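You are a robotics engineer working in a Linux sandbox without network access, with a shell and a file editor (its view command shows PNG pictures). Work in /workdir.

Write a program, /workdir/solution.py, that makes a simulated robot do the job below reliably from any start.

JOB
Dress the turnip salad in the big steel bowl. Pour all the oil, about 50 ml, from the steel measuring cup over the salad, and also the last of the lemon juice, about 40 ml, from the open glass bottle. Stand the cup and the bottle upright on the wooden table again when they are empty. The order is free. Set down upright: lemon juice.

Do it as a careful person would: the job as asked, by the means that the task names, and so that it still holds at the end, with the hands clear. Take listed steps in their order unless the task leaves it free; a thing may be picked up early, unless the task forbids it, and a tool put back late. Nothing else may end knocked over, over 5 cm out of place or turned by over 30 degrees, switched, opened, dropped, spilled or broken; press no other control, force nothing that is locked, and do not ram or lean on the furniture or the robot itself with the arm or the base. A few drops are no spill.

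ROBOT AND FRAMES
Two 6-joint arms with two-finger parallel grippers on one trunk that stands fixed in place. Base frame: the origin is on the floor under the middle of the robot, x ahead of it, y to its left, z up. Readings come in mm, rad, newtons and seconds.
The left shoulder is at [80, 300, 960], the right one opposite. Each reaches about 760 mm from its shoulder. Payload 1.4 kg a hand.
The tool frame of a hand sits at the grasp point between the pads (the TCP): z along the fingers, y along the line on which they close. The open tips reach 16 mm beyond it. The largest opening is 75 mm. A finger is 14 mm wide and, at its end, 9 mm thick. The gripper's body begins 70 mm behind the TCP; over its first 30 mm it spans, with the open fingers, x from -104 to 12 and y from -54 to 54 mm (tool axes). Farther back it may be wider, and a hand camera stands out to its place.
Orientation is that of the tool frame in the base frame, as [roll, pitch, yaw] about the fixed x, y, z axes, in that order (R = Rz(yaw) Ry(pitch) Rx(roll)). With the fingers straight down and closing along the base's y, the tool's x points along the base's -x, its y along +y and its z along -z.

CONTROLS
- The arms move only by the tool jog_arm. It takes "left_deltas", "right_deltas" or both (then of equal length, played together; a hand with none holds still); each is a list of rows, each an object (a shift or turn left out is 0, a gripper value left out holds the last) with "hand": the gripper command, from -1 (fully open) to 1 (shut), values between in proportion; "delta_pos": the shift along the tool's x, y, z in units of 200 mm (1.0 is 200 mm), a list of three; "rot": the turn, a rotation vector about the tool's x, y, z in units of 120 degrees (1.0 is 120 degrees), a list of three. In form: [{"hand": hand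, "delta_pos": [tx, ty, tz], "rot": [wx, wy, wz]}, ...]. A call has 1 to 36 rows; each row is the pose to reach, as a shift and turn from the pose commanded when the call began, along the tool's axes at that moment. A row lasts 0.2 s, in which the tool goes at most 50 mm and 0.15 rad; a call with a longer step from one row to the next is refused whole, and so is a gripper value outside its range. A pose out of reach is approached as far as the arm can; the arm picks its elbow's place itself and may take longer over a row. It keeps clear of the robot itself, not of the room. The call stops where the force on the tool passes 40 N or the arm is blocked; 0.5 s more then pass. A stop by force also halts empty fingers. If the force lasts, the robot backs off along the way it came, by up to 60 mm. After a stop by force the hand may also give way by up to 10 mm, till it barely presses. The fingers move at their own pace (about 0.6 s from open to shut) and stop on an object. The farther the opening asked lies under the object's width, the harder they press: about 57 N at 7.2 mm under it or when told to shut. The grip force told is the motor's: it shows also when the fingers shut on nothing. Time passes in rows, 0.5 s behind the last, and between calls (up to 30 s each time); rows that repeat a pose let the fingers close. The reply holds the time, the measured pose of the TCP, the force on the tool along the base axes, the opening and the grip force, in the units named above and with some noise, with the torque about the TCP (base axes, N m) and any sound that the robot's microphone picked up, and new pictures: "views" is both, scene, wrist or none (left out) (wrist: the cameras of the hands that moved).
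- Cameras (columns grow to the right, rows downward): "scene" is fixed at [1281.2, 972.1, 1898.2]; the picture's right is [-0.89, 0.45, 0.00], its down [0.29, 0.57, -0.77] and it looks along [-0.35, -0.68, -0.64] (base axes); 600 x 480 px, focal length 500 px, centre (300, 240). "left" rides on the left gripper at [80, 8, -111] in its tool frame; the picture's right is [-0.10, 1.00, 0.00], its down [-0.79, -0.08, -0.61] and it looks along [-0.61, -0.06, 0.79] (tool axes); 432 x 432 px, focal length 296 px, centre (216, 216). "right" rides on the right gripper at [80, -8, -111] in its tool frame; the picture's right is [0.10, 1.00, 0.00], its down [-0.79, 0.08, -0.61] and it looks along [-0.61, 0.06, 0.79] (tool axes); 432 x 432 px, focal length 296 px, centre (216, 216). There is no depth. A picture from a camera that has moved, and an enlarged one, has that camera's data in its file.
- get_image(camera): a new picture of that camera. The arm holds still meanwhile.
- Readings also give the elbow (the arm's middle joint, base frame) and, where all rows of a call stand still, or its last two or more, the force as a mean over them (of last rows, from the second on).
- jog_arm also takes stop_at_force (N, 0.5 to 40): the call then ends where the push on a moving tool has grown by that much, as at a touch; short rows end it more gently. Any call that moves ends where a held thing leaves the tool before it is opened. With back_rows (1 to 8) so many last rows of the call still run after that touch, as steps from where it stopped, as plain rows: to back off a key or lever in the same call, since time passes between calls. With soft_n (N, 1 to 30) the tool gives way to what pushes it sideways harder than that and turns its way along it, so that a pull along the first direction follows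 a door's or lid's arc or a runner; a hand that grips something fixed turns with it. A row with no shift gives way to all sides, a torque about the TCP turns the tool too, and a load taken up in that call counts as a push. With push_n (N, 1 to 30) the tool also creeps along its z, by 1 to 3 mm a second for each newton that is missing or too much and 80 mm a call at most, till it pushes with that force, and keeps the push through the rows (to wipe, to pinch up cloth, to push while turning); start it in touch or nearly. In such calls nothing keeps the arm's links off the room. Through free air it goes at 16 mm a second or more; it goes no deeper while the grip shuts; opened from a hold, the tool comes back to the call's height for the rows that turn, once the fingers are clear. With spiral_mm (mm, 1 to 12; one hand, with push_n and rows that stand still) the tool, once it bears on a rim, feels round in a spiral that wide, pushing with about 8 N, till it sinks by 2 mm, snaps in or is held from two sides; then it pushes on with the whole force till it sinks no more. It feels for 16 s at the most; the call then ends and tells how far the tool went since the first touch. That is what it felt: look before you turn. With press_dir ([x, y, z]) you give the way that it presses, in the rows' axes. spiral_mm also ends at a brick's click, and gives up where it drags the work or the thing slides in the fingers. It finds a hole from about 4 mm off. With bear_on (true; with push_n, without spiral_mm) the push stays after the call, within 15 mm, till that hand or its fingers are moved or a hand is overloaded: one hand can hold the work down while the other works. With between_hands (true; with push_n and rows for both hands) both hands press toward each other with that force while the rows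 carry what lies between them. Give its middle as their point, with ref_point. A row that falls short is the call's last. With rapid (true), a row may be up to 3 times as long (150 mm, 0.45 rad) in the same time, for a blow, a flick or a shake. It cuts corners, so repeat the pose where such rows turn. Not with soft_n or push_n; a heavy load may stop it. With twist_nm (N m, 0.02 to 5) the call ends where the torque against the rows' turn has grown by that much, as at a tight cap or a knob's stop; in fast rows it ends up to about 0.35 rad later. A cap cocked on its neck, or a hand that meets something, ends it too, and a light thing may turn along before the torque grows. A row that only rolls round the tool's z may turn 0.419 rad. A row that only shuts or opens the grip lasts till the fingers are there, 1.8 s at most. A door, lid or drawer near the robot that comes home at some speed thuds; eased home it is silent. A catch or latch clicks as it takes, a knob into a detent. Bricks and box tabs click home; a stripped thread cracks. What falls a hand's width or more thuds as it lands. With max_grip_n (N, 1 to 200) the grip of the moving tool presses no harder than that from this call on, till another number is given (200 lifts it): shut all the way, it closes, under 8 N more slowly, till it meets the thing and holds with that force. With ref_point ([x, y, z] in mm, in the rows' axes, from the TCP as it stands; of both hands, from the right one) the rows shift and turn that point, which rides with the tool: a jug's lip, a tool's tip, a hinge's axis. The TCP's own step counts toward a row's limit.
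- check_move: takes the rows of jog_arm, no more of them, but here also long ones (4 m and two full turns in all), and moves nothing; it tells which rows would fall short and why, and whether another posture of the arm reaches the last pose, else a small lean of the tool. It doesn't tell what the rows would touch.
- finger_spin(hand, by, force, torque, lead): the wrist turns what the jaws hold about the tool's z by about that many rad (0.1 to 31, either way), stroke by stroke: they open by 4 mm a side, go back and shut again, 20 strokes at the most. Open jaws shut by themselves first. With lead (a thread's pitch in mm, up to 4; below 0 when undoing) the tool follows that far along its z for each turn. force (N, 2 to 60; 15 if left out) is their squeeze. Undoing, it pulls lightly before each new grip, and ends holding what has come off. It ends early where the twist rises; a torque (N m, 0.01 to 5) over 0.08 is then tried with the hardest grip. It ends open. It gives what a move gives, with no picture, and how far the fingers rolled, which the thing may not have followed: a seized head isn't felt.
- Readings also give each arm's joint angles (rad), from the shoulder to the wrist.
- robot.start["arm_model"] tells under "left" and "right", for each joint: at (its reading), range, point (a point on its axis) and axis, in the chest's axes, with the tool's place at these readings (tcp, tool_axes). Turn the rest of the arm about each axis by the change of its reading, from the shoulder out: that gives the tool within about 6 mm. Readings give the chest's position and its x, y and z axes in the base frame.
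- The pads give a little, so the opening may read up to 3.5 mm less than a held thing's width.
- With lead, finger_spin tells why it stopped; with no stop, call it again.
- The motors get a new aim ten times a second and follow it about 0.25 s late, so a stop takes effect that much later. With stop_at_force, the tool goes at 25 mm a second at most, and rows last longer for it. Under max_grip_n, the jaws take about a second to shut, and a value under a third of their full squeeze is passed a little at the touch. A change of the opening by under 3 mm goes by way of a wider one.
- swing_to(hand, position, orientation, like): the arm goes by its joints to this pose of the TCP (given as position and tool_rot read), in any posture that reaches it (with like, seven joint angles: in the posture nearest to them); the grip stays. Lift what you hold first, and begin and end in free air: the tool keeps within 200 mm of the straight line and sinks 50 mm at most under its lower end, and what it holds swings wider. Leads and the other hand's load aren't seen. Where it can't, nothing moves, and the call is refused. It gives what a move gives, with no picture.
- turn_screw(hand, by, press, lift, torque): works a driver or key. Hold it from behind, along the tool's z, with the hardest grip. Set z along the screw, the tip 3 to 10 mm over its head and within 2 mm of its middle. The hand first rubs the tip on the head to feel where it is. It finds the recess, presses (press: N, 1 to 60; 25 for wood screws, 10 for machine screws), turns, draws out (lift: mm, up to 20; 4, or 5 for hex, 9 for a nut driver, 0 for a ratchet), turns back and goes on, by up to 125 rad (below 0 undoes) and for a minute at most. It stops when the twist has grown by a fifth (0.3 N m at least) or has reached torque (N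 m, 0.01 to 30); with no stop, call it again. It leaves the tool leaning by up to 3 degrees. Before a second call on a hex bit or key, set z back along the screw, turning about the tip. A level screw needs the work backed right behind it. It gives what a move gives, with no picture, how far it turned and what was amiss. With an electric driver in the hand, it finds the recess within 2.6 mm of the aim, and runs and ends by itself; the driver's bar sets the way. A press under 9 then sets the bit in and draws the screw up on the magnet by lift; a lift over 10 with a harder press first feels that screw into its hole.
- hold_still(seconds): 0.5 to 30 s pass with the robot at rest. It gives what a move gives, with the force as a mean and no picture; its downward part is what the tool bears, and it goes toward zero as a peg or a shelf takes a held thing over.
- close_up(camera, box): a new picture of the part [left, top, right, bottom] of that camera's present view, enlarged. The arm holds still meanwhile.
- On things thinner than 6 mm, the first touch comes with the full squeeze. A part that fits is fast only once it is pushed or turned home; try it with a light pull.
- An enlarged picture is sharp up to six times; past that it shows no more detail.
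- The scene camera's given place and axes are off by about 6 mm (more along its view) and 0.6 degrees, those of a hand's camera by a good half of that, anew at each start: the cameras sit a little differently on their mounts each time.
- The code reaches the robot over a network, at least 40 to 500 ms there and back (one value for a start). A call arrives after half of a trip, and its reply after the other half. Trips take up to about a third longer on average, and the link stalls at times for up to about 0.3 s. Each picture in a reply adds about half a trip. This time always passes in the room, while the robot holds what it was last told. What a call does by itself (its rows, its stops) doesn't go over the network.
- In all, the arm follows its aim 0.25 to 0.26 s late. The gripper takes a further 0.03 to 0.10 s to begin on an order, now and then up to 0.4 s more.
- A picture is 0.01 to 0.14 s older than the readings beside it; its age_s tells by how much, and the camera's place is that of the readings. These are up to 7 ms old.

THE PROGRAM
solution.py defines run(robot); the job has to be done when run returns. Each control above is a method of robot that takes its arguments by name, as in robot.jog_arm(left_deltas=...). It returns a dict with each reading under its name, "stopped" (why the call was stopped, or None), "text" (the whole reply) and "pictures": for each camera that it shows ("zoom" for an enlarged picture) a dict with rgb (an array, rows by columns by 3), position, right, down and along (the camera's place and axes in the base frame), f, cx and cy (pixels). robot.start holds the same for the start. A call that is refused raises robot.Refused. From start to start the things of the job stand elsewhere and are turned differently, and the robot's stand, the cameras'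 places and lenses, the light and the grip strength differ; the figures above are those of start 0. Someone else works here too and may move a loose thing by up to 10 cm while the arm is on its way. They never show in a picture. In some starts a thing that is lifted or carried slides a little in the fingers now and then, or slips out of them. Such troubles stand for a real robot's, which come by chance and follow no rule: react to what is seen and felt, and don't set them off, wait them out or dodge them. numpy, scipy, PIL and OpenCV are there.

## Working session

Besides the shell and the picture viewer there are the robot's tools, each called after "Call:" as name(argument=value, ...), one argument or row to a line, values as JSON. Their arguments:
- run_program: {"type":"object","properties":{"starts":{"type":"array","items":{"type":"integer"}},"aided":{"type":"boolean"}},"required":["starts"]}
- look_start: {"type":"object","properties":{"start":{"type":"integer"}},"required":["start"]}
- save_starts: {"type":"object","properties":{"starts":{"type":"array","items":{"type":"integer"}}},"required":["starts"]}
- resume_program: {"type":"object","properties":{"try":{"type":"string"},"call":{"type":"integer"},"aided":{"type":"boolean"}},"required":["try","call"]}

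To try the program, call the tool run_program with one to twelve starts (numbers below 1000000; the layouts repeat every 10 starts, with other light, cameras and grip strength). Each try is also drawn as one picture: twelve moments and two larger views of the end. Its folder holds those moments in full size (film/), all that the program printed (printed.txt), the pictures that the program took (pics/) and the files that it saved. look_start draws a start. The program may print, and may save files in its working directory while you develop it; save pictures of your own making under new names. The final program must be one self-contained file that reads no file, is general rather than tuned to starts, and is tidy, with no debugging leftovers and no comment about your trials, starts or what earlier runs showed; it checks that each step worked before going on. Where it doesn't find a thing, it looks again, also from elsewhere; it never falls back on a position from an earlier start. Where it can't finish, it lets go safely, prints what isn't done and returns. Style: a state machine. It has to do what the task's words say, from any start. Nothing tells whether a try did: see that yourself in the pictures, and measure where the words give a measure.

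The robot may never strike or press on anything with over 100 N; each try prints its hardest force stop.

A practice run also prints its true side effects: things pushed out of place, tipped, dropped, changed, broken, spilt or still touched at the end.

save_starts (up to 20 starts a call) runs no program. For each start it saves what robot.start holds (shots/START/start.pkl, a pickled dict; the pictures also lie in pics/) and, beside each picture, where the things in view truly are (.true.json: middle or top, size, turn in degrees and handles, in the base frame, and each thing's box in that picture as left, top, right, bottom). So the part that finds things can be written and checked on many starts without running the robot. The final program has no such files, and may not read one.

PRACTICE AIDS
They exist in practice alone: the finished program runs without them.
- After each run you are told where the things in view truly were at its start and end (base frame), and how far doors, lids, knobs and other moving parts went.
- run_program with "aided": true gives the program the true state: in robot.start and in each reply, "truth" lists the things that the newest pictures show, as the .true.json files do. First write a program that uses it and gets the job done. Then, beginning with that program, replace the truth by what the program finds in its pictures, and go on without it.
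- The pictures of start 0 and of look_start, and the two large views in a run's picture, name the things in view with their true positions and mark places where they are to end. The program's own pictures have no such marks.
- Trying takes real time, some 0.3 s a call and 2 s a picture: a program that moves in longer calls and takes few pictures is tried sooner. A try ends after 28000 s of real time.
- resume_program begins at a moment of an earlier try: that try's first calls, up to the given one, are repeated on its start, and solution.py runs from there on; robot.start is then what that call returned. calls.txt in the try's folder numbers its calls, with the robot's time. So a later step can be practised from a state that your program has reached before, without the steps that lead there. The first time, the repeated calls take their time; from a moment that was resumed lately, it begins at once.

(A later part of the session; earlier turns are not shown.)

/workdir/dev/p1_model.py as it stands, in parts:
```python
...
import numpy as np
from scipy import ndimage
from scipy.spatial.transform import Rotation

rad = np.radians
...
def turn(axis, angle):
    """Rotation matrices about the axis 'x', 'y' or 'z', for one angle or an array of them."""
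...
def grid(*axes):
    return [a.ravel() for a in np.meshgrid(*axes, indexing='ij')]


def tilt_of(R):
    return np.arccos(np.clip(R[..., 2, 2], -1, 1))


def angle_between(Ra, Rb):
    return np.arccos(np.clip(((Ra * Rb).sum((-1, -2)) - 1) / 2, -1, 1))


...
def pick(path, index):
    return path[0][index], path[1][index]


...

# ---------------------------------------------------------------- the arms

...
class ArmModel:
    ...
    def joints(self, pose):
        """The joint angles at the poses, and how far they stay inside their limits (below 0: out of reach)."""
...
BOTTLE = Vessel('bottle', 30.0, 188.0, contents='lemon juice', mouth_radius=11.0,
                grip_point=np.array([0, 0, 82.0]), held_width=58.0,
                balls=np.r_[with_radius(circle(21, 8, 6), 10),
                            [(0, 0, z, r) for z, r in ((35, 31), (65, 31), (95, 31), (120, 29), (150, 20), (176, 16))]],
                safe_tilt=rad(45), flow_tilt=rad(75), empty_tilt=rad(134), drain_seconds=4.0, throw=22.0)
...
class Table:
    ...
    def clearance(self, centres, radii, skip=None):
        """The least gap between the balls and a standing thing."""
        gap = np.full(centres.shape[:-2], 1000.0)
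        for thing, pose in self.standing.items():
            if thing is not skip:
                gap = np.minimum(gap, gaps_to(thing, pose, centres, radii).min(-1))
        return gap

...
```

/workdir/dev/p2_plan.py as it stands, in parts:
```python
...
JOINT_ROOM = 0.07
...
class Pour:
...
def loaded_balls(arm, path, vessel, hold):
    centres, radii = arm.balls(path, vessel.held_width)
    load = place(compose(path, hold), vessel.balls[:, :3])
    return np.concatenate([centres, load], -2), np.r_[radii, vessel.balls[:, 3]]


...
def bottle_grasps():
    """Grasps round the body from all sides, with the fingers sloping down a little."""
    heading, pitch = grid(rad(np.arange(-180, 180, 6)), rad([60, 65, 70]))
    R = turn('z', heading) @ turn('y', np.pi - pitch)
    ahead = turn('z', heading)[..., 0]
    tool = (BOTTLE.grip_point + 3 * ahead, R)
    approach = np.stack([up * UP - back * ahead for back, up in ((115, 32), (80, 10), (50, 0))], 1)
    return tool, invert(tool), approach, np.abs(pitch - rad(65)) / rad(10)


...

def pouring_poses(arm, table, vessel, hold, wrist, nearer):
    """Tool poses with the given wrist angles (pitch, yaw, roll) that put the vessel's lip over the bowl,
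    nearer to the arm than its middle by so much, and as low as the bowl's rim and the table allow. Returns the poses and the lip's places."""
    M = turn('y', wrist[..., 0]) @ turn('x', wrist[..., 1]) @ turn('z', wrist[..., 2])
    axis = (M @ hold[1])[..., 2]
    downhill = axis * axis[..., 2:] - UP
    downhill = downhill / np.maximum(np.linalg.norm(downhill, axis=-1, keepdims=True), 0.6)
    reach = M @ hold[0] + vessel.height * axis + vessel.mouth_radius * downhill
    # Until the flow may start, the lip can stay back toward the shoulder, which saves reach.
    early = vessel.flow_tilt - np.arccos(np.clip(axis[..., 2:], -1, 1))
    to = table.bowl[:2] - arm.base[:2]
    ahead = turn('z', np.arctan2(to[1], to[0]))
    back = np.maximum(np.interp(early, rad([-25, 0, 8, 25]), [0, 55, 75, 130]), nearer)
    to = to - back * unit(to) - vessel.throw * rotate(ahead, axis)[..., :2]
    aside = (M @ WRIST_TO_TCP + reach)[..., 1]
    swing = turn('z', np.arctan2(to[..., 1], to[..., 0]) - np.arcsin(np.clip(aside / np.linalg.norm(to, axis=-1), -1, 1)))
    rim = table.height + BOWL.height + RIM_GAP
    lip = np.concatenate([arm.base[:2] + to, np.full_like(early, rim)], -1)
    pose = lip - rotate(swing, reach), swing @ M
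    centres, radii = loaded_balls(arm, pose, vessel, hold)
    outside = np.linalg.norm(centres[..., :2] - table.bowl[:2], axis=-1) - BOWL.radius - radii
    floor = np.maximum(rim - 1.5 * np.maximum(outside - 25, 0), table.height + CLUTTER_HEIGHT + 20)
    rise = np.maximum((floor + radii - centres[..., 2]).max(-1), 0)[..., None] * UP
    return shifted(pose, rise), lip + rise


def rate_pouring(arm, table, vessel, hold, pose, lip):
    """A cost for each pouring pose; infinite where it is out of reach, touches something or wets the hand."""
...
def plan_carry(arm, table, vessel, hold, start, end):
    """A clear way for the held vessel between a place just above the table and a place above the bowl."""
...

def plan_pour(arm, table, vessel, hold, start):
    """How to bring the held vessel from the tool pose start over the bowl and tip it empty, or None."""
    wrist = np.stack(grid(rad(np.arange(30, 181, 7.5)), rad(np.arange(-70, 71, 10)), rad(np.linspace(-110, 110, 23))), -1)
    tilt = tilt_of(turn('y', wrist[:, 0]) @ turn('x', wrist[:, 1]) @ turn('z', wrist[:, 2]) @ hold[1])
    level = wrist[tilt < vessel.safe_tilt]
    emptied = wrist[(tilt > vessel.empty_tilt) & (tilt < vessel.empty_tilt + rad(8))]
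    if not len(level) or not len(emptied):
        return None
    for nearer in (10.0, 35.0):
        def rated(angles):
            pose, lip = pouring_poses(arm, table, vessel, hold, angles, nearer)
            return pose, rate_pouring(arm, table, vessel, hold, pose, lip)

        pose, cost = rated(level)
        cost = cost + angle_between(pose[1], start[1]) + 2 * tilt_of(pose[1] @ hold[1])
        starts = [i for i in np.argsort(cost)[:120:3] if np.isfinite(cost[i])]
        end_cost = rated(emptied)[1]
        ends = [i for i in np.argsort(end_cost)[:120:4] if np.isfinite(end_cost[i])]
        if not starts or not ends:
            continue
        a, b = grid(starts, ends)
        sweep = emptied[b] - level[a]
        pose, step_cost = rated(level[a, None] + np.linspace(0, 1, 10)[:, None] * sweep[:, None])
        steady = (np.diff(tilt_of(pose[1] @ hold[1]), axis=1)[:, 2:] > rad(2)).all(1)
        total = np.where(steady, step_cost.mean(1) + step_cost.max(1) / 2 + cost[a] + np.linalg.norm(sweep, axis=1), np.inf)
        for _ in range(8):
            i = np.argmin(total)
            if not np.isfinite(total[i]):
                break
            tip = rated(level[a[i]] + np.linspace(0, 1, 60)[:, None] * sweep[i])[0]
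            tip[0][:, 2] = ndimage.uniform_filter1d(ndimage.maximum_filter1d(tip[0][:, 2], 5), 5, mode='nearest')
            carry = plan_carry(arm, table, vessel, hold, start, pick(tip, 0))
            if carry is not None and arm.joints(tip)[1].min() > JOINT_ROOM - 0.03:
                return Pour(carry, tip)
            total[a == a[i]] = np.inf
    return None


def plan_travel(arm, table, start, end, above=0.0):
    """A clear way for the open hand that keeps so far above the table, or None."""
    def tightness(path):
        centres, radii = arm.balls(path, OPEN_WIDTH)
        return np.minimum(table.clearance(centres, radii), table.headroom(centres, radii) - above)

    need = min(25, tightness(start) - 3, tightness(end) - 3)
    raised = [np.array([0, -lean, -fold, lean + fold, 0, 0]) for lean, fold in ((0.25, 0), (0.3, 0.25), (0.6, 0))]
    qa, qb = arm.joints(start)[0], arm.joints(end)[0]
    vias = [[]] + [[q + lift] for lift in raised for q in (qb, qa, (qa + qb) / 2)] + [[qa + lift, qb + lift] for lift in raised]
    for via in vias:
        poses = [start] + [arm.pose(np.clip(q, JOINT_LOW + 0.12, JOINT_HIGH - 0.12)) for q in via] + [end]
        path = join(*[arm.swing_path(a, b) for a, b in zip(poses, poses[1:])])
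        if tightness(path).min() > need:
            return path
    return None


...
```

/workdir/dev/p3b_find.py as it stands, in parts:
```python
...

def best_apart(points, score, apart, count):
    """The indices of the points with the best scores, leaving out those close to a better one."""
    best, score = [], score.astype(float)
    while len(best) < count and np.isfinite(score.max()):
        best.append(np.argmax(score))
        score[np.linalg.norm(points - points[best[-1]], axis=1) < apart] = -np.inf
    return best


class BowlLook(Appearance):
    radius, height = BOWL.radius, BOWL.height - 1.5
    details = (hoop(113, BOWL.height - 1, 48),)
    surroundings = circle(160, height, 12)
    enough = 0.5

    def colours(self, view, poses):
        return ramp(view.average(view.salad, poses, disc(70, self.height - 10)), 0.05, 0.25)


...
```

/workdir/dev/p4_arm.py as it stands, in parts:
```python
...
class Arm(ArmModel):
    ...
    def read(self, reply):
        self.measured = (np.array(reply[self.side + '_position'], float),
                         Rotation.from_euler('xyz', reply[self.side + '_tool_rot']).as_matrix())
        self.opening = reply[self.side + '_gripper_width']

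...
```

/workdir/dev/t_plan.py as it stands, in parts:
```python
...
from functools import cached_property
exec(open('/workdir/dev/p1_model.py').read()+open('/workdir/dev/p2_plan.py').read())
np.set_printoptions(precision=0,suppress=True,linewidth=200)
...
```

```bash
cd /workdir/dev; python - <<'EOF'
s=open('p1_model.py').read()
s=s.replace("from scipy import ndimage\n","from scipy import ndimage, sparse\nfrom scipy.sparse.csgraph import dijkstra\n")
open('p1_model.py','w').write(s)
s=open('p2_plan.py').read()
s=s.replace("tool = (BOTTLE.grip_point + 3 * ahead, R)","tool = (BOTTLE.grip_point + 0 * ahead, R)")
a=s.index("def plan_pour("); b=s.index("def plan_travel")
s=s[:a]+'''def plan_pour(arm, table, vessel, hold, start):
    """How to bring the held vessel from the tool pose start over the bowl and tip it empty, or None.
    The tipping is the cheapest way through a grid of wrist angles along which the tilt keeps growing."""
    axes = rad(np.arange(30, 181, 7.5)), rad(np.arange(-80, 81, 8)), rad(np.linspace(-112, 112, 23))
    wrist = np.stack(grid(*axes), -1)
    tilt = tilt_of(wrist_rotation(wrist) @ hold[1])
    cost, nearer = np.full(len(wrist), np.inf), np.zeros(len(wrist))
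    for distance, penalty in ((10, 0.0), (32, 1.5), (52, 4.0)):
        todo = np.flatnonzero((tilt < vessel.empty_tilt + rad(10)) & (cost > 3 + penalty))
        pose, lip = pouring_poses(arm, table, vessel, hold, wrist[todo], distance)
        ok = arm.joints(pose)[1] > JOINT_ROOM
        rated = rate_pouring(arm, table, vessel, hold, pick(pose, ok), lip[ok]) + penalty
        better = rated < cost[todo[ok]]
        cost[todo[ok][better]], nearer[todo[ok][better]] = rated[better], distance
    ends = np.flatnonzero(np.isfinite(cost) & (tilt > vessel.empty_tilt))
    starts = np.flatnonzero(np.isfinite(cost) & (tilt < vessel.safe_tilt))
    if not len(ends) or not len(starts):
        return None
    a, b = neighbours([len(axis) for axis in axes])
    weight = np.linalg.norm(wrist[b] - wrist[a], axis=1) * (cost[a] + cost[b] + 2)
    usable = np.isfinite(weight) & (tilt[b] > tilt[a] + rad(1))
    graph = sparse.csr_matrix((weight[usable], (b[usable], a[usable])), (len(wrist), len(wrist)))
    to_go, onward, _ = dijkstra(graph, indices=ends, min_only=True, return_predecessors=True)
    first = pouring_poses(arm, table, vessel, hold, wrist[starts], nearer[starts, None])[0]
    total = to_go[starts] + 2 * cost[starts] + 2 * angle_between(first[1], start[1]) + 12 * tilt[starts]
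    for i in best_apart(wrist[starts], -total, rad(18), 6):
        nodes = [starts[i]]
        while onward[nodes[-1]] >= 0:
            nodes.append(onward[nodes[-1]])
        way = smoothed(np.c_[wrist[nodes], ndimage.maximum_filter1d(nearer[nodes], 3)], 60)
        tip = pouring_poses(arm, table, vessel, hold, way[:, :3], way[:, 3:])[0]
        tip[0][:, 2] = ndimage.uniform_filter1d(ndimage.maximum_filter1d(tip[0][:, 2], 5), 5, mode='nearest')
        if arm.joints(tip)[1].min() < JOINT_ROOM / 2:
            continue
        if table.clearance(*loaded_balls(arm, tip, vessel, hold), skip=vessel).min() < 12:
            continue
        carry = plan_carry(arm, table, vessel, hold, start, pick(tip, 0))
        if carry is not None:
            return Pour(carry, tip)
    return None


'''+s[b:]
s=s.replace('''def pouring_poses(arm''','''def wrist_rotation(wrist):
    return turn('y', wrist[..., 0]) @ turn('x', wrist[..., 1]) @ turn('z', wrist[..., 2])


def neighbours(shape):
    """All pairs of neighbouring nodes of a grid, as two arrays of flat indices."""
    nodes = np.stack(grid(*[np.arange(n) for n in shape]), -1)
    beside = nodes[:, None] + np.stack(grid(*[[-1, 0, 1]] * len(shape)), -1)
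    inside = ((beside >= 0) & (beside < shape)).all(-1)
    return np.nonzero(inside)[0], np.ravel_multi_index(beside[inside].T, shape)


def smoothed(corners, n):
    """So many points along the line through the corners, rounded off, with its ends kept."""
    share = np.linspace(0, len(corners) - 1, n)
    points = np.stack([np.interp(share, np.arange(len(corners)), c) for c in corners.T], -1)
    padded = np.pad(points, ((15, 15), (0, 0)), 'reflect', reflect_type='odd')
    return ndimage.gaussian_filter1d(padded, 3.5, axis=0)[15:-15]


def pouring_poses(arm''')
s=s.replace("    M = turn('y', wrist[..., 0]) @ turn('x', wrist[..., 1]) @ turn('z', wrist[..., 2])\n","    M = wrist_rotation(wrist)\n")
open('p2_plan.py','w').write(s)
s=open('p3b_find.py').read()
a=s.index("def best_apart"); b=s.index("class BowlLook"); f=s[a:b]; s=s[:a]+s[b:]
open('p3b_find.py','w').write(s)
s=open('p1_model.py').read()
s=s.replace("# ---------------------------------------------------------------- the arms",f+"# ---------------------------------------------------------------- the arms")
open('p1_model.py','w').write(s)
EOF
python t_plan.py
```

```text
0 measur grasp [130.  12.  23.] eps 10.0 skew 0.0 gap 98.0 own 8.0 room 0.33 | pour [120.   8.  20.] [45. 32. 81.] tilt [ 10. 117.] lip [ 73.  62.  53.  67. 127. 180.] room 0.10 0.09 35 2.2s
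1 measur grasp [150. -42. -49.] eps 0.0 skew 0.0 gap 173.0 own 7.0 room 0.49 | pour [135. -24. -20.] [  68.  -24. -102.] tilt [  1. 119.] lip [73. 61. 49. 52. 95.] room 0.23 0.23 36 1.6s
2 measur grasp [176. -50. -85.] eps 0.0 skew 24.0 gap 49.0 own 39.0 room 0.40 | pour [142. -40. -41.] [  75.  -32. -112.] tilt [  3. 121.] lip [72. 59. 48. 67. 96.] room 0.29 0.10 32 2.8s
3 measur grasp [168.  49.  75.] eps 0.0 skew 0.0 gap 108.0 own 7.0 room 0.58 | pour [128.  24.  20.] [60. 24. 92.] tilt [  7. 118.] lip [73. 60. 50. 43. 95.] room 0.11 0.09 32 1.5s
4 measur grasp [170. -49. -77.] eps 0.0 skew 8.0 gap 113.0 own 37.0 room 0.49 | pour [150. -40. -51.] [  75.  -40. -112.] tilt [  3. 122.] lip [73. 59. 42. 57. 86.] room 0.28 0.10 42 1.7s
5 measur grasp [167.  49.  74.] eps 0.0 skew 0.0 gap 142.0 own 7.0 room 0.47 | pour [135.  24.  20.] [60. 24. 92.] tilt [  1. 118.] lip [ 73.  62.  52.  43. 100.] room 0.14 0.23 39 1.9s
6 measur grasp [145.  38.  41.] eps 0.0 skew 0.0 gap 152.0 own 7.0 room 0.71 | pour [128.  16.  10.] [60. 24. 92.] tilt [  4. 118.] lip [73. 63. 53. 43. 91.] room 0.14 0.13 38 1.8s
7 measur grasp [154. -44. -55.] eps 0.0 skew 8.0 gap 44.0 own 10.0 room 0.43 | pour [128. -24. -20.] [  68.  -24. -102.] tilt [  7. 119.] lip [73. 62. 51. 46. 77.] room 0.19 0.15 25 1.9s
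8 measur grasp [175.  50.  83.] eps 0.0 skew 8.0 gap 158.0 own 8.0 room 0.50 | pour [128.  24.  20.] [60. 24. 92.] tilt [  7. 118.] lip [ 72.  62.  53.  43.  72. 131.] room 0.24 0.24 36 1.9s
9 measur grasp [136.  27.  26.] eps 0.0 skew 0.0 gap 65.0 own 7.0 room 0.82 | pour [135.  24.  20.] [60. 24. 92.] tilt [  1. 118.] lip [ 73.  62.  52.  43. 100.] room 0.26 0.26 31 2.0s
0 bottle grasp [115.  -0.  -0.] eps 0.0 skew 0.0 gap 140.0 own 9.0 room 1.13 | pour [128.  48.  31.] [158.  80. -81.] tilt [  1. 134.] lip [82. 64. 56.] room 0.62 0.12 36 1.8s
1 bottle grasp [115.   1.   0.] eps 0.0 skew 0.0 gap 41.0 own 9.0 room 1.06 | pour [120.  40.  20.] [158.  80. -81.] tilt [  2. 134.] lip [82. 64. 57.] room 0.80 0.14 28 1.9s
2 bottle grasp [115.   3.   1.] eps 0.0 skew 0.0 gap 66.0 own 9.0 room 0.88 | pour [120.  24.  10.] [ 135.   72. -112.] tilt [  3. 135.] lip [88. 65. 55.] room 0.55 0.10 24 1.8s
3 bottle grasp [115.   1.   1.] eps 0.0 skew 0.0 gap 155.0 own 9.0 room 0.88 | pour [128.  48.  31.] [158.  80. -81.] tilt [  1. 134.] lip [82. 61. 53.] room 0.70 0.14 36 1.7s
4 bottle grasp [119. -28. -14.] eps 0.0 skew 0.0 gap 15.0 own 9.0 room 1.04 | pour [113.   0.   0.] [173.  72. -81.] tilt [  2. 134.] lip [82. 54. 43.] room 0.55 0.12 32 1.6s
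5 bottle grasp [119. -30. -16.] eps 0.0 skew 0.0 gap 27.0 own 9.0 room 1.01 | pour [113.   0.  -0.] [173. -72.  81.] tilt [  2. 134.] lip [82. 54. 43.] room 0.86 0.09 27 1.8s
6 bottle grasp [115.  -2.  -1.] eps 0.0 skew 0.0 gap 90.0 own 9.0 room 0.67 | pour [120.  24.  10.] [157.  80. -81.] tilt [  3. 134.] lip [83. 64. 58.] room 0.75 0.07 25 1.8s
7 bottle grasp [128. -47. -30.] eps 0.0 skew 0.0 gap 45.0 own 9.0 room 0.72 | pour [120. -24. -10.] [135. -72. 112.] tilt [  3. 135.] lip [88. 61. 50.] room 0.54 0.10 22 1.7s
8 bottle grasp [115.  -3.  -1.] eps 0.0 skew 0.0 gap 61.0 own 9.0 room 0.93 | pour [120.  24.  10.] [157.  80. -81.] tilt [  3. 134.] lip [83. 64. 58.] room 0.83 0.14 27 1.8s
9 bottle grasp [136. -54. -39.] eps 0.0 skew 0.0 gap 44.0 own 9.0 room 0.60 | pour [120. -40. -20.] [158. -80.  81.] tilt [  2. 134.] lip [82. 64. 57.] room 0.52 0.07 25 1.8s<string>:487: RuntimeWarning: invalid value encountered in multiply
```

```bash
cd /workdir; ls -la . dev; wc -l dev/p*.py
```

```text
.:
total 68
drwxr-xr-x  8 agent agent  4096 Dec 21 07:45 .
drwxr-xr-x 22 root  root   4096 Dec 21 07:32 ..
drwxr-xr-x  3 agent agent  4096 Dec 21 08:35 dev
drwxr-xr-x  2 agent agent  4096 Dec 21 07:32 pics
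drwxr-xr-x 18 agent agent  4096 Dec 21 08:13 runs
drwxr-xr-x 22 agent agent  4096 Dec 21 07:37 shots
-rw-r--r--  1 agent agent 32667 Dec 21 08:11 solution.py
drwxr-xr-x  3 agent agent  4096 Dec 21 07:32 start0
drwxr-xr-x  2 agent agent  4096 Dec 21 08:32 v

dev:
total 192
drwxr-xr-x 3 agent agent  4096 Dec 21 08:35 .
drwxr-xr-x 8 agent agent  4096 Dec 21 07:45 ..
-rw-r--r-- 1 agent agent  4417 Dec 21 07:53 aided1.py
-rw-r--r-- 1 agent agent 27382 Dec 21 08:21 camerr.pkl
-rw-r--r-- 1 agent agent  3354 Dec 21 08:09 collect.py
-rw-r--r-- 1 agent agent  2871 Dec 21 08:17 core.py
-rw-r--r-- 1 agent agent   458 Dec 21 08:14 data.py
-rw-r--r-- 1 agent agent  3058 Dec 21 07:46 explore2.py
-rw-r--r-- 1 agent agent  1183 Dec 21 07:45 k.py
-rw-r--r-- 1 agent agent   562 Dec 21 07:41 kin.py
-rw-r--r-- 1 agent agent   777 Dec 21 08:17 m1.py
-rw-r--r-- 1 agent agent  1407 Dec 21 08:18 m2.py
-rw-r--r-- 1 agent agent  1921 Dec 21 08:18 m3.py
-rw-r--r-- 1 agent agent  2010 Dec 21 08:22 m4.py
-rw-r--r-- 1 agent agent   824 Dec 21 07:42 mont.py
-rw-r--r-- 1 agent agent  2589 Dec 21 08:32 o1.txt
drwxr-xr-x 2 agent agent  4096 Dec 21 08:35 old
-rw-r--r-- 1 agent agent 11957 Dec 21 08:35 p1_model.py
-rw-r--r-- 1 agent agent 14558 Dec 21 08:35 p2_plan.py
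-rw-r--r-- 1 agent agent  7776 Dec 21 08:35 p3_vision.py
-rw-r--r-- 1 agent agent  8890 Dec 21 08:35 p3b_find.py
-rw-r--r-- 1 agent agent  4170 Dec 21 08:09 p4_arm.py
-rw-r--r-- 1 agent agent   527 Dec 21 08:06 show.py
-rw-r--r-- 1 agent agent  1220 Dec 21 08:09 spy.py
-rw-r--r-- 1 agent agent   959 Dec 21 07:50 t2.py
-rw-r--r-- 1 agent agent   999 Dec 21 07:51 t3.py
-rw-r--r-- 1 agent agent  1281 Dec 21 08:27 t_find.py
-rw-r--r-- 1 agent agent  1920 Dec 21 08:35 t_plan.py
-rw-r--r-- 1 agent agent   907 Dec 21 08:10 t_rand.py
-rw-r--r-- 1 agent agent   434 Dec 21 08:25 t_ring.py
-rw-r--r-- 1 agent agent  1049 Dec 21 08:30 t_track.py
-rw-r--r-- 1 agent agent   607 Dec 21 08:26 vis.py
  294 dev/p1_model.py
  267 dev/p2_plan.py
  148 dev/p3_vision.py
  184 dev/p3b_find.py
   84 dev/p4_arm.py
  977 total
```

```bash
cd /workdir/dev; cat p1_model.py
```

```text
"""Dress the salad: pour the oil from the measuring cup and the lemon juice from the bottle.

Lengths are in mm and angles in rad, in the robot's base frame. A pose is a pair (position, rotation).
"""
from dataclasses import dataclass
from enum import Enum, auto
from functools import cached_property

import cv2
import numpy as np
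from scipy import ndimage, sparse
from scipy.sparse.csgraph import dijkstra
from scipy.spatial.transform import Rotation

rad = np.radians
UP = np.array([0.0, 0.0, 1.0])


# ---------------------------------------------------------------- geometry

def turn(axis, angle):
    """Rotation matrices about the axis 'x', 'y' or 'z', for one angle or an array of them."""
    angle = np.asarray(angle, float)
    i = 'xyz'.index(axis)
    j, k = (i + 1) % 3, (i + 2) % 3
    R = np.zeros(angle.shape + (3, 3))
    R[..., i, i] = 1
    R[..., j, j] = R[..., k, k] = np.cos(angle)
    R[..., k, j] = np.sin(angle)
    R[..., j, k] = -np.sin(angle)
    return R


def rotate(R, v):
    return (R @ np.asarray(v, float)[..., None])[..., 0]


def place(pose, points):
    """Points (n, 3) of a frame, as seen from outside it; the pose may be an array of poses."""
    return pose[0][..., None, :] + points @ np.swapaxes(pose[1], -1, -2)


def compose(a, b):
    return a[0] + rotate(a[1], b[0]), a[1] @ b[1]


def invert(pose):
    back = np.swapaxes(pose[1], -1, -2)
    return -rotate(back, pose[0]), back


def shifted(pose, by):
    return pose[0] + by, pose[1]


def unit(v):
    return v / np.maximum(np.linalg.norm(v, axis=-1, keepdims=True), 1e-9)


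def circle(radius, z, n):
    a = np.arange(n) * 2 * np.pi / n
    return np.c_[radius * np.cos(a), radius * np.sin(a), np.full(n, float(z))]


def grid(*axes):
    return [a.ravel() for a in np.meshgrid(*axes, indexing='ij')]


def tilt_of(R):
    return np.arccos(np.clip(R[..., 2, 2], -1, 1))


def angle_between(Ra, Rb):
    return np.arccos(np.clip(((Ra * Rb).sum((-1, -2)) - 1) / 2, -1, 1))


def line(a, b, step=12.0, step_angle=0.06):
    """The poses on the straight way from a (left out) to b."""
    spin = Rotation.from_matrix(a[1].T @ b[1]).as_rotvec()
    n = int(np.ceil(max(np.linalg.norm(b[0] - a[0]) / step, np.linalg.norm(spin) / step_angle, 1)))
    f = np.arange(1, n + 1)[:, None] / n
    return a[0] + f * (b[0] - a[0]), a[1] @ Rotation.from_rotvec(f * spin).as_matrix()


def join(*paths):
    return np.concatenate([p[0] for p in paths]), np.concatenate([p[1] for p in paths])


def through(*poses):
    return join(*[line(a, b) for a, b in zip(poses, poses[1:])])


def pick(path, index):
    return path[0][index], path[1][index]


def backward(path):
    return pick(path, slice(None, None, -1))


def lean_of(R):
    """The least rotation that takes the vertical to the frame's z."""
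    return Rotation.from_rotvec(tilt_of(R) * unit(np.cross(UP, R[:, 2]))).as_matrix()


def ramp(value, low, high):
    return np.clip((value - low) / (high - low), 0, 1)


def best_apart(points, score, apart, count):
    """The indices of the points with the best scores, leaving out those close to a better one."""
    best, score = [], score.astype(float)
    while len(best) < count and np.isfinite(score.max()):
        best.append(np.argmax(score))
        score[np.linalg.norm(points - points[best[-1]], axis=1) < apart] = -np.inf
    return best


# ---------------------------------------------------------------- the arms

UPPER_ARM, FOREARM, WRIST_LINK, FOREARM_BEND = 264.0, 252.3, 74.0, 0.240
SHOULDER_OFFSET = 20.0
WRIST_TO_TCP = np.array([44.0, 0.0, 166.3])
JOINT_LOW = np.array([-2.58, -1.536, 0.035, -1.536, -1.536, -2.059])
JOINT_HIGH = np.array([2.58, 2.059, 3.054, 1.536, 1.536, 2.059])
OPEN_WIDTH = 75.0


class ArmModel:
    """Kinematics and bulk of one arm. Joints: swing, shoulder, elbow, wrist pitch, wrist yaw, roll."""

    def __init__(self, side):
        self.side = side
        self.sign = 1.0 if side == 'left' else -1.0
        self.base = np.array([60.0, 300.0 * self.sign, 960.0])
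        along = unit(np.array([-0.61, -0.06 * self.sign, 0.79]))
        right = unit(np.cross([-0.79, -0.08 * self.sign, -0.61], along))
        self.camera = np.array([80.0, 8.0 * self.sign, -111.0]), np.c_[right, np.cross(along, right), along]

    def joints(self, pose):
        """The joint angles at the poses, and how far they stay inside their limits (below 0: out of reach)."""
        wrist = pose[0] - pose[1] @ WRIST_TO_TCP - self.base
        swing = np.arctan2(wrist[..., 1], wrist[..., 0])
        M = turn('z', -swing) @ pose[1]
        pitch = (np.arctan2(M[..., 0, 2], M[..., 2, 2]) + np.pi / 2) % (2 * np.pi) - np.pi / 2
        yaw = -np.arcsin(np.clip(M[..., 1, 2], -1, 1))
        roll = np.arctan2(M[..., 1, 0], M[..., 1, 1])
        out = np.hypot(wrist[..., 0], wrist[..., 1]) - SHOULDER_OFFSET - WRIST_LINK * np.sin(pitch)
        up = wrist[..., 2] - WRIST_LINK * np.cos(pitch)
        span = np.hypot(out, up)
        bend = np.arccos(np.clip((span ** 2 - UPPER_ARM ** 2 - FOREARM ** 2) / (2 * UPPER_ARM * FOREARM), -1, 1))
        shoulder = np.arctan2(out, up) - np.arctan2(FOREARM * np.sin(bend), UPPER_ARM + FOREARM * np.cos(bend))
        elbow = bend + FOREARM_BEND
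        q = np.stack([swing, shoulder, elbow, pitch - shoulder - elbow, yaw, roll], -1)
        room = np.minimum(q - JOINT_LOW, JOINT_HIGH - q).min(-1)
        return q, np.minimum(room, (UPPER_ARM + FOREARM - span) / 150)

    def links(self, q):
        """The elbow, the forearm's end, the wrist's middle and the axes of the wrist link."""
        swing = turn('z', q[..., 0])
        shoulder = self.base + SHOULDER_OFFSET * swing[..., 0]
        elbow = shoulder + UPPER_ARM * (swing @ turn('y', q[..., 1]))[..., 2]
        end = elbow + FOREARM * (swing @ turn('y', q[..., 1] + q[..., 2] - FOREARM_BEND))[..., 2]
        axes = swing @ turn('y', q[..., 1] + q[..., 2] + q[..., 3])
        return elbow, end, end + WRIST_LINK * axes[..., 2], axes

    def pose(self, q):
        _, _, wrist, axes = self.links(q)
        R = axes @ turn('x', q[..., 4]) @ turn('z', q[..., 5])
        return wrist + R @ WRIST_TO_TCP, R

    def hand_balls(self, opening):
        """Balls (x, y, z, radius) in the tool frame that fill the hand; the first six are the fingers' ends."""
        finger = [(0, 4, 10, 7), (-2, 6, -8, 9), (-6, 9, -28, 12), (-30, 8, -36, 10),
                  (-8, 17, -55, 15), (-45, 17, -55, 15), (-82, 12, -58, 12)]
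        balls = [(x, s * (opening / 2 + y), z, r) for x, y, z, r in finger for s in (1, -1)]
        balls += [(x, y, -85, 16) for x in (-89, -46, -3) for y in (-39, 0, 39)]
        balls += [(-44, 0, -120, 33), (-44, 0, -160, 35), (20, 0, -115, 9), (50, 0, -113, 9),
                  (82, 8 * self.sign, -113, 20)]
        return np.array(balls, float)

    def balls(self, pose, opening):
        """Centres and radii of balls that fill the hand, the wrist and the forearm at the poses."""
        hand = self.hand_balls(opening)
        elbow, end, wrist, axes = self.links(self.joints(pose)[0])
        arm = np.stack([wrist - 55 * axes[..., 0], end, (2 * end + elbow) / 3, (end + 2 * elbow) / 3], -2)
        return np.concatenate([place(pose, hand[:, :3]), arm], -2), np.r_[hand[:, 3], 45, 45, 35, 35]

    def in_view(self, local):
        """Whether points, given in the hand camera's frame, lie in its picture and clear of the open fingers."""
        depth = np.maximum(local[..., 2], 1.0)
        u, v = self.sign * local[..., 0] / depth, local[..., 1] / depth
        above = v < -0.14 - 0.05 * u + 0.85 * np.maximum(np.abs(u) - 0.33, 0)
        between = (np.abs(u - 0.015 - 0.06 * v) < 0.215 + 0.03 * v) & (v < 0.33)
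        return (np.abs(u) < 0.72) & (v > -0.72) & (above | between) & (local[..., 2] > 20)

    def swing_path(self, a, b):
        """The way from pose a (left out) to pose b with all joints turning evenly."""
        qa, qb = self.joints(a)[0], self.joints(b)[0]
        n = int(np.ceil(np.abs(qb - qa).max() / 0.03)) + 1
        return self.pose(qa + np.arange(1, n + 1)[:, None] / n * (qb - qa))

    def aimed(self, position, pitch, yaw=0.0):
        """A pose with level jaws whose fingers point down (pitch 0) or are raised toward the heading yaw."""
        return np.asarray(position, float), turn('z', yaw) @ turn('y', np.pi - pitch)

    def rest(self):
        return self.aimed([290.0, 330.0 * self.sign, 1150.0], rad(45))


# ---------------------------------------------------------------- the things

HANDLE_END, HANDLE_HALF_WIDTH, HANDLE_HEIGHT = 126.0, 9.5, 50.0
CLUTTER_HEIGHT = 50.0
USUAL_TABLE_HEIGHT = 890.0


@dataclass(frozen=True, eq=False)
class Thing:
    """A thing's frame has the origin under its middle, z up and x along its handle."""
    name: str
    radius: float
    height: float


@dataclass(frozen=True, eq=False)
class Vessel(Thing):
    contents: str
    mouth_radius: float
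    grip_point: np.ndarray
    held_width: float       # the gripper's opening while it is held
    balls: np.ndarray       # (x, y, z, radius) of balls that fill it
    safe_tilt: float        # nothing runs out up to this tilt, with a wide margin
    flow_tilt: float        # from here on it may run
    empty_tilt: float
    drain_seconds: float
    throw: float            # how far beyond the lip the stream lands


def with_radius(points, radius):
    return np.c_[points, np.full(len(points), float(radius))]


BOWL = Thing('salad bowl', 122.0, 126.0)
CUP = Vessel('measuring cup', 39.0, 52.0, contents='oil', mouth_radius=38.0,
             grip_point=np.array([69.0, 0, HANDLE_HEIGHT]), held_width=17.0,
             balls=np.r_[with_radius(circle(33, 46, 10), 7), with_radius(circle(30, 7, 8), 8),
                         [(85, 0, HANDLE_HEIGHT, 9), (117, 0, HANDLE_HEIGHT, 9)]],
             safe_tilt=rad(20), flow_tilt=rad(33), empty_tilt=rad(116), drain_seconds=6.0, throw=5.0)
BOTTLE = Vessel('bottle', 30.0, 188.0, contents='lemon juice', mouth_radius=11.0,
                grip_point=np.array([0, 0, 82.0]), held_width=58.0,
                balls=np.r_[with_radius(circle(21, 8, 6), 10),
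                            [(0, 0, z, r) for z, r in ((35, 31), (65, 31), (95, 31), (120, 29), (150, 20), (176, 16))]],
                safe_tilt=rad(45), flow_tilt=rad(75), empty_tilt=rad(134), drain_seconds=4.0, throw=22.0)


def cylinder_distance(points, radius, height):
    side = np.linalg.norm(points[..., :2], axis=-1) - radius
    top = points[..., 2] - height
    return np.hypot(np.maximum(side, 0), np.maximum(top, 0)) + np.minimum(np.maximum(side, top), 0)


def gaps_to(thing, pose, centres, radii):
    """The gaps between balls and a standing thing."""
    local = (centres - pose[0]) @ pose[1]
    if thing is BOWL:
        width = np.interp(local[..., 2] + radii, [0, 50, 100], [88, 108, BOWL.radius])
        return cylinder_distance(local, width, BOWL.height) - radii
    if thing is BOTTLE:
        return np.minimum(cylinder_distance(local, BOTTLE.radius, 130), cylinder_distance(local, 17, BOTTLE.height)) - radii
    handle = np.clip(local, [0, -HANDLE_HALF_WIDTH, HANDLE_HEIGHT], [HANDLE_END, HANDLE_HALF_WIDTH, HANDLE_HEIGHT])
    return np.minimum(cylinder_distance(local, CUP.radius, CUP.height), np.linalg.norm(local - handle, axis=-1)) - radii


@dataclass
class Table:
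    """The table's height, and the poses of the things known to stand on it."""
    height: float
    standing: dict

    @property
    def bowl(self):
        return self.standing[BOWL][0]

    def clearance(self, centres, radii, skip=None):
        """The least gap between the balls and a standing thing."""
        gap = np.full(centres.shape[:-2], 1000.0)
        for thing, pose in self.standing.items():
            if thing is not skip:
                gap = np.minimum(gap, gaps_to(thing, pose, centres, radii).min(-1))
        return gap

    def headroom(self, centres, radii):
        return (centres[..., 2] - radii - self.height).min(-1)
```

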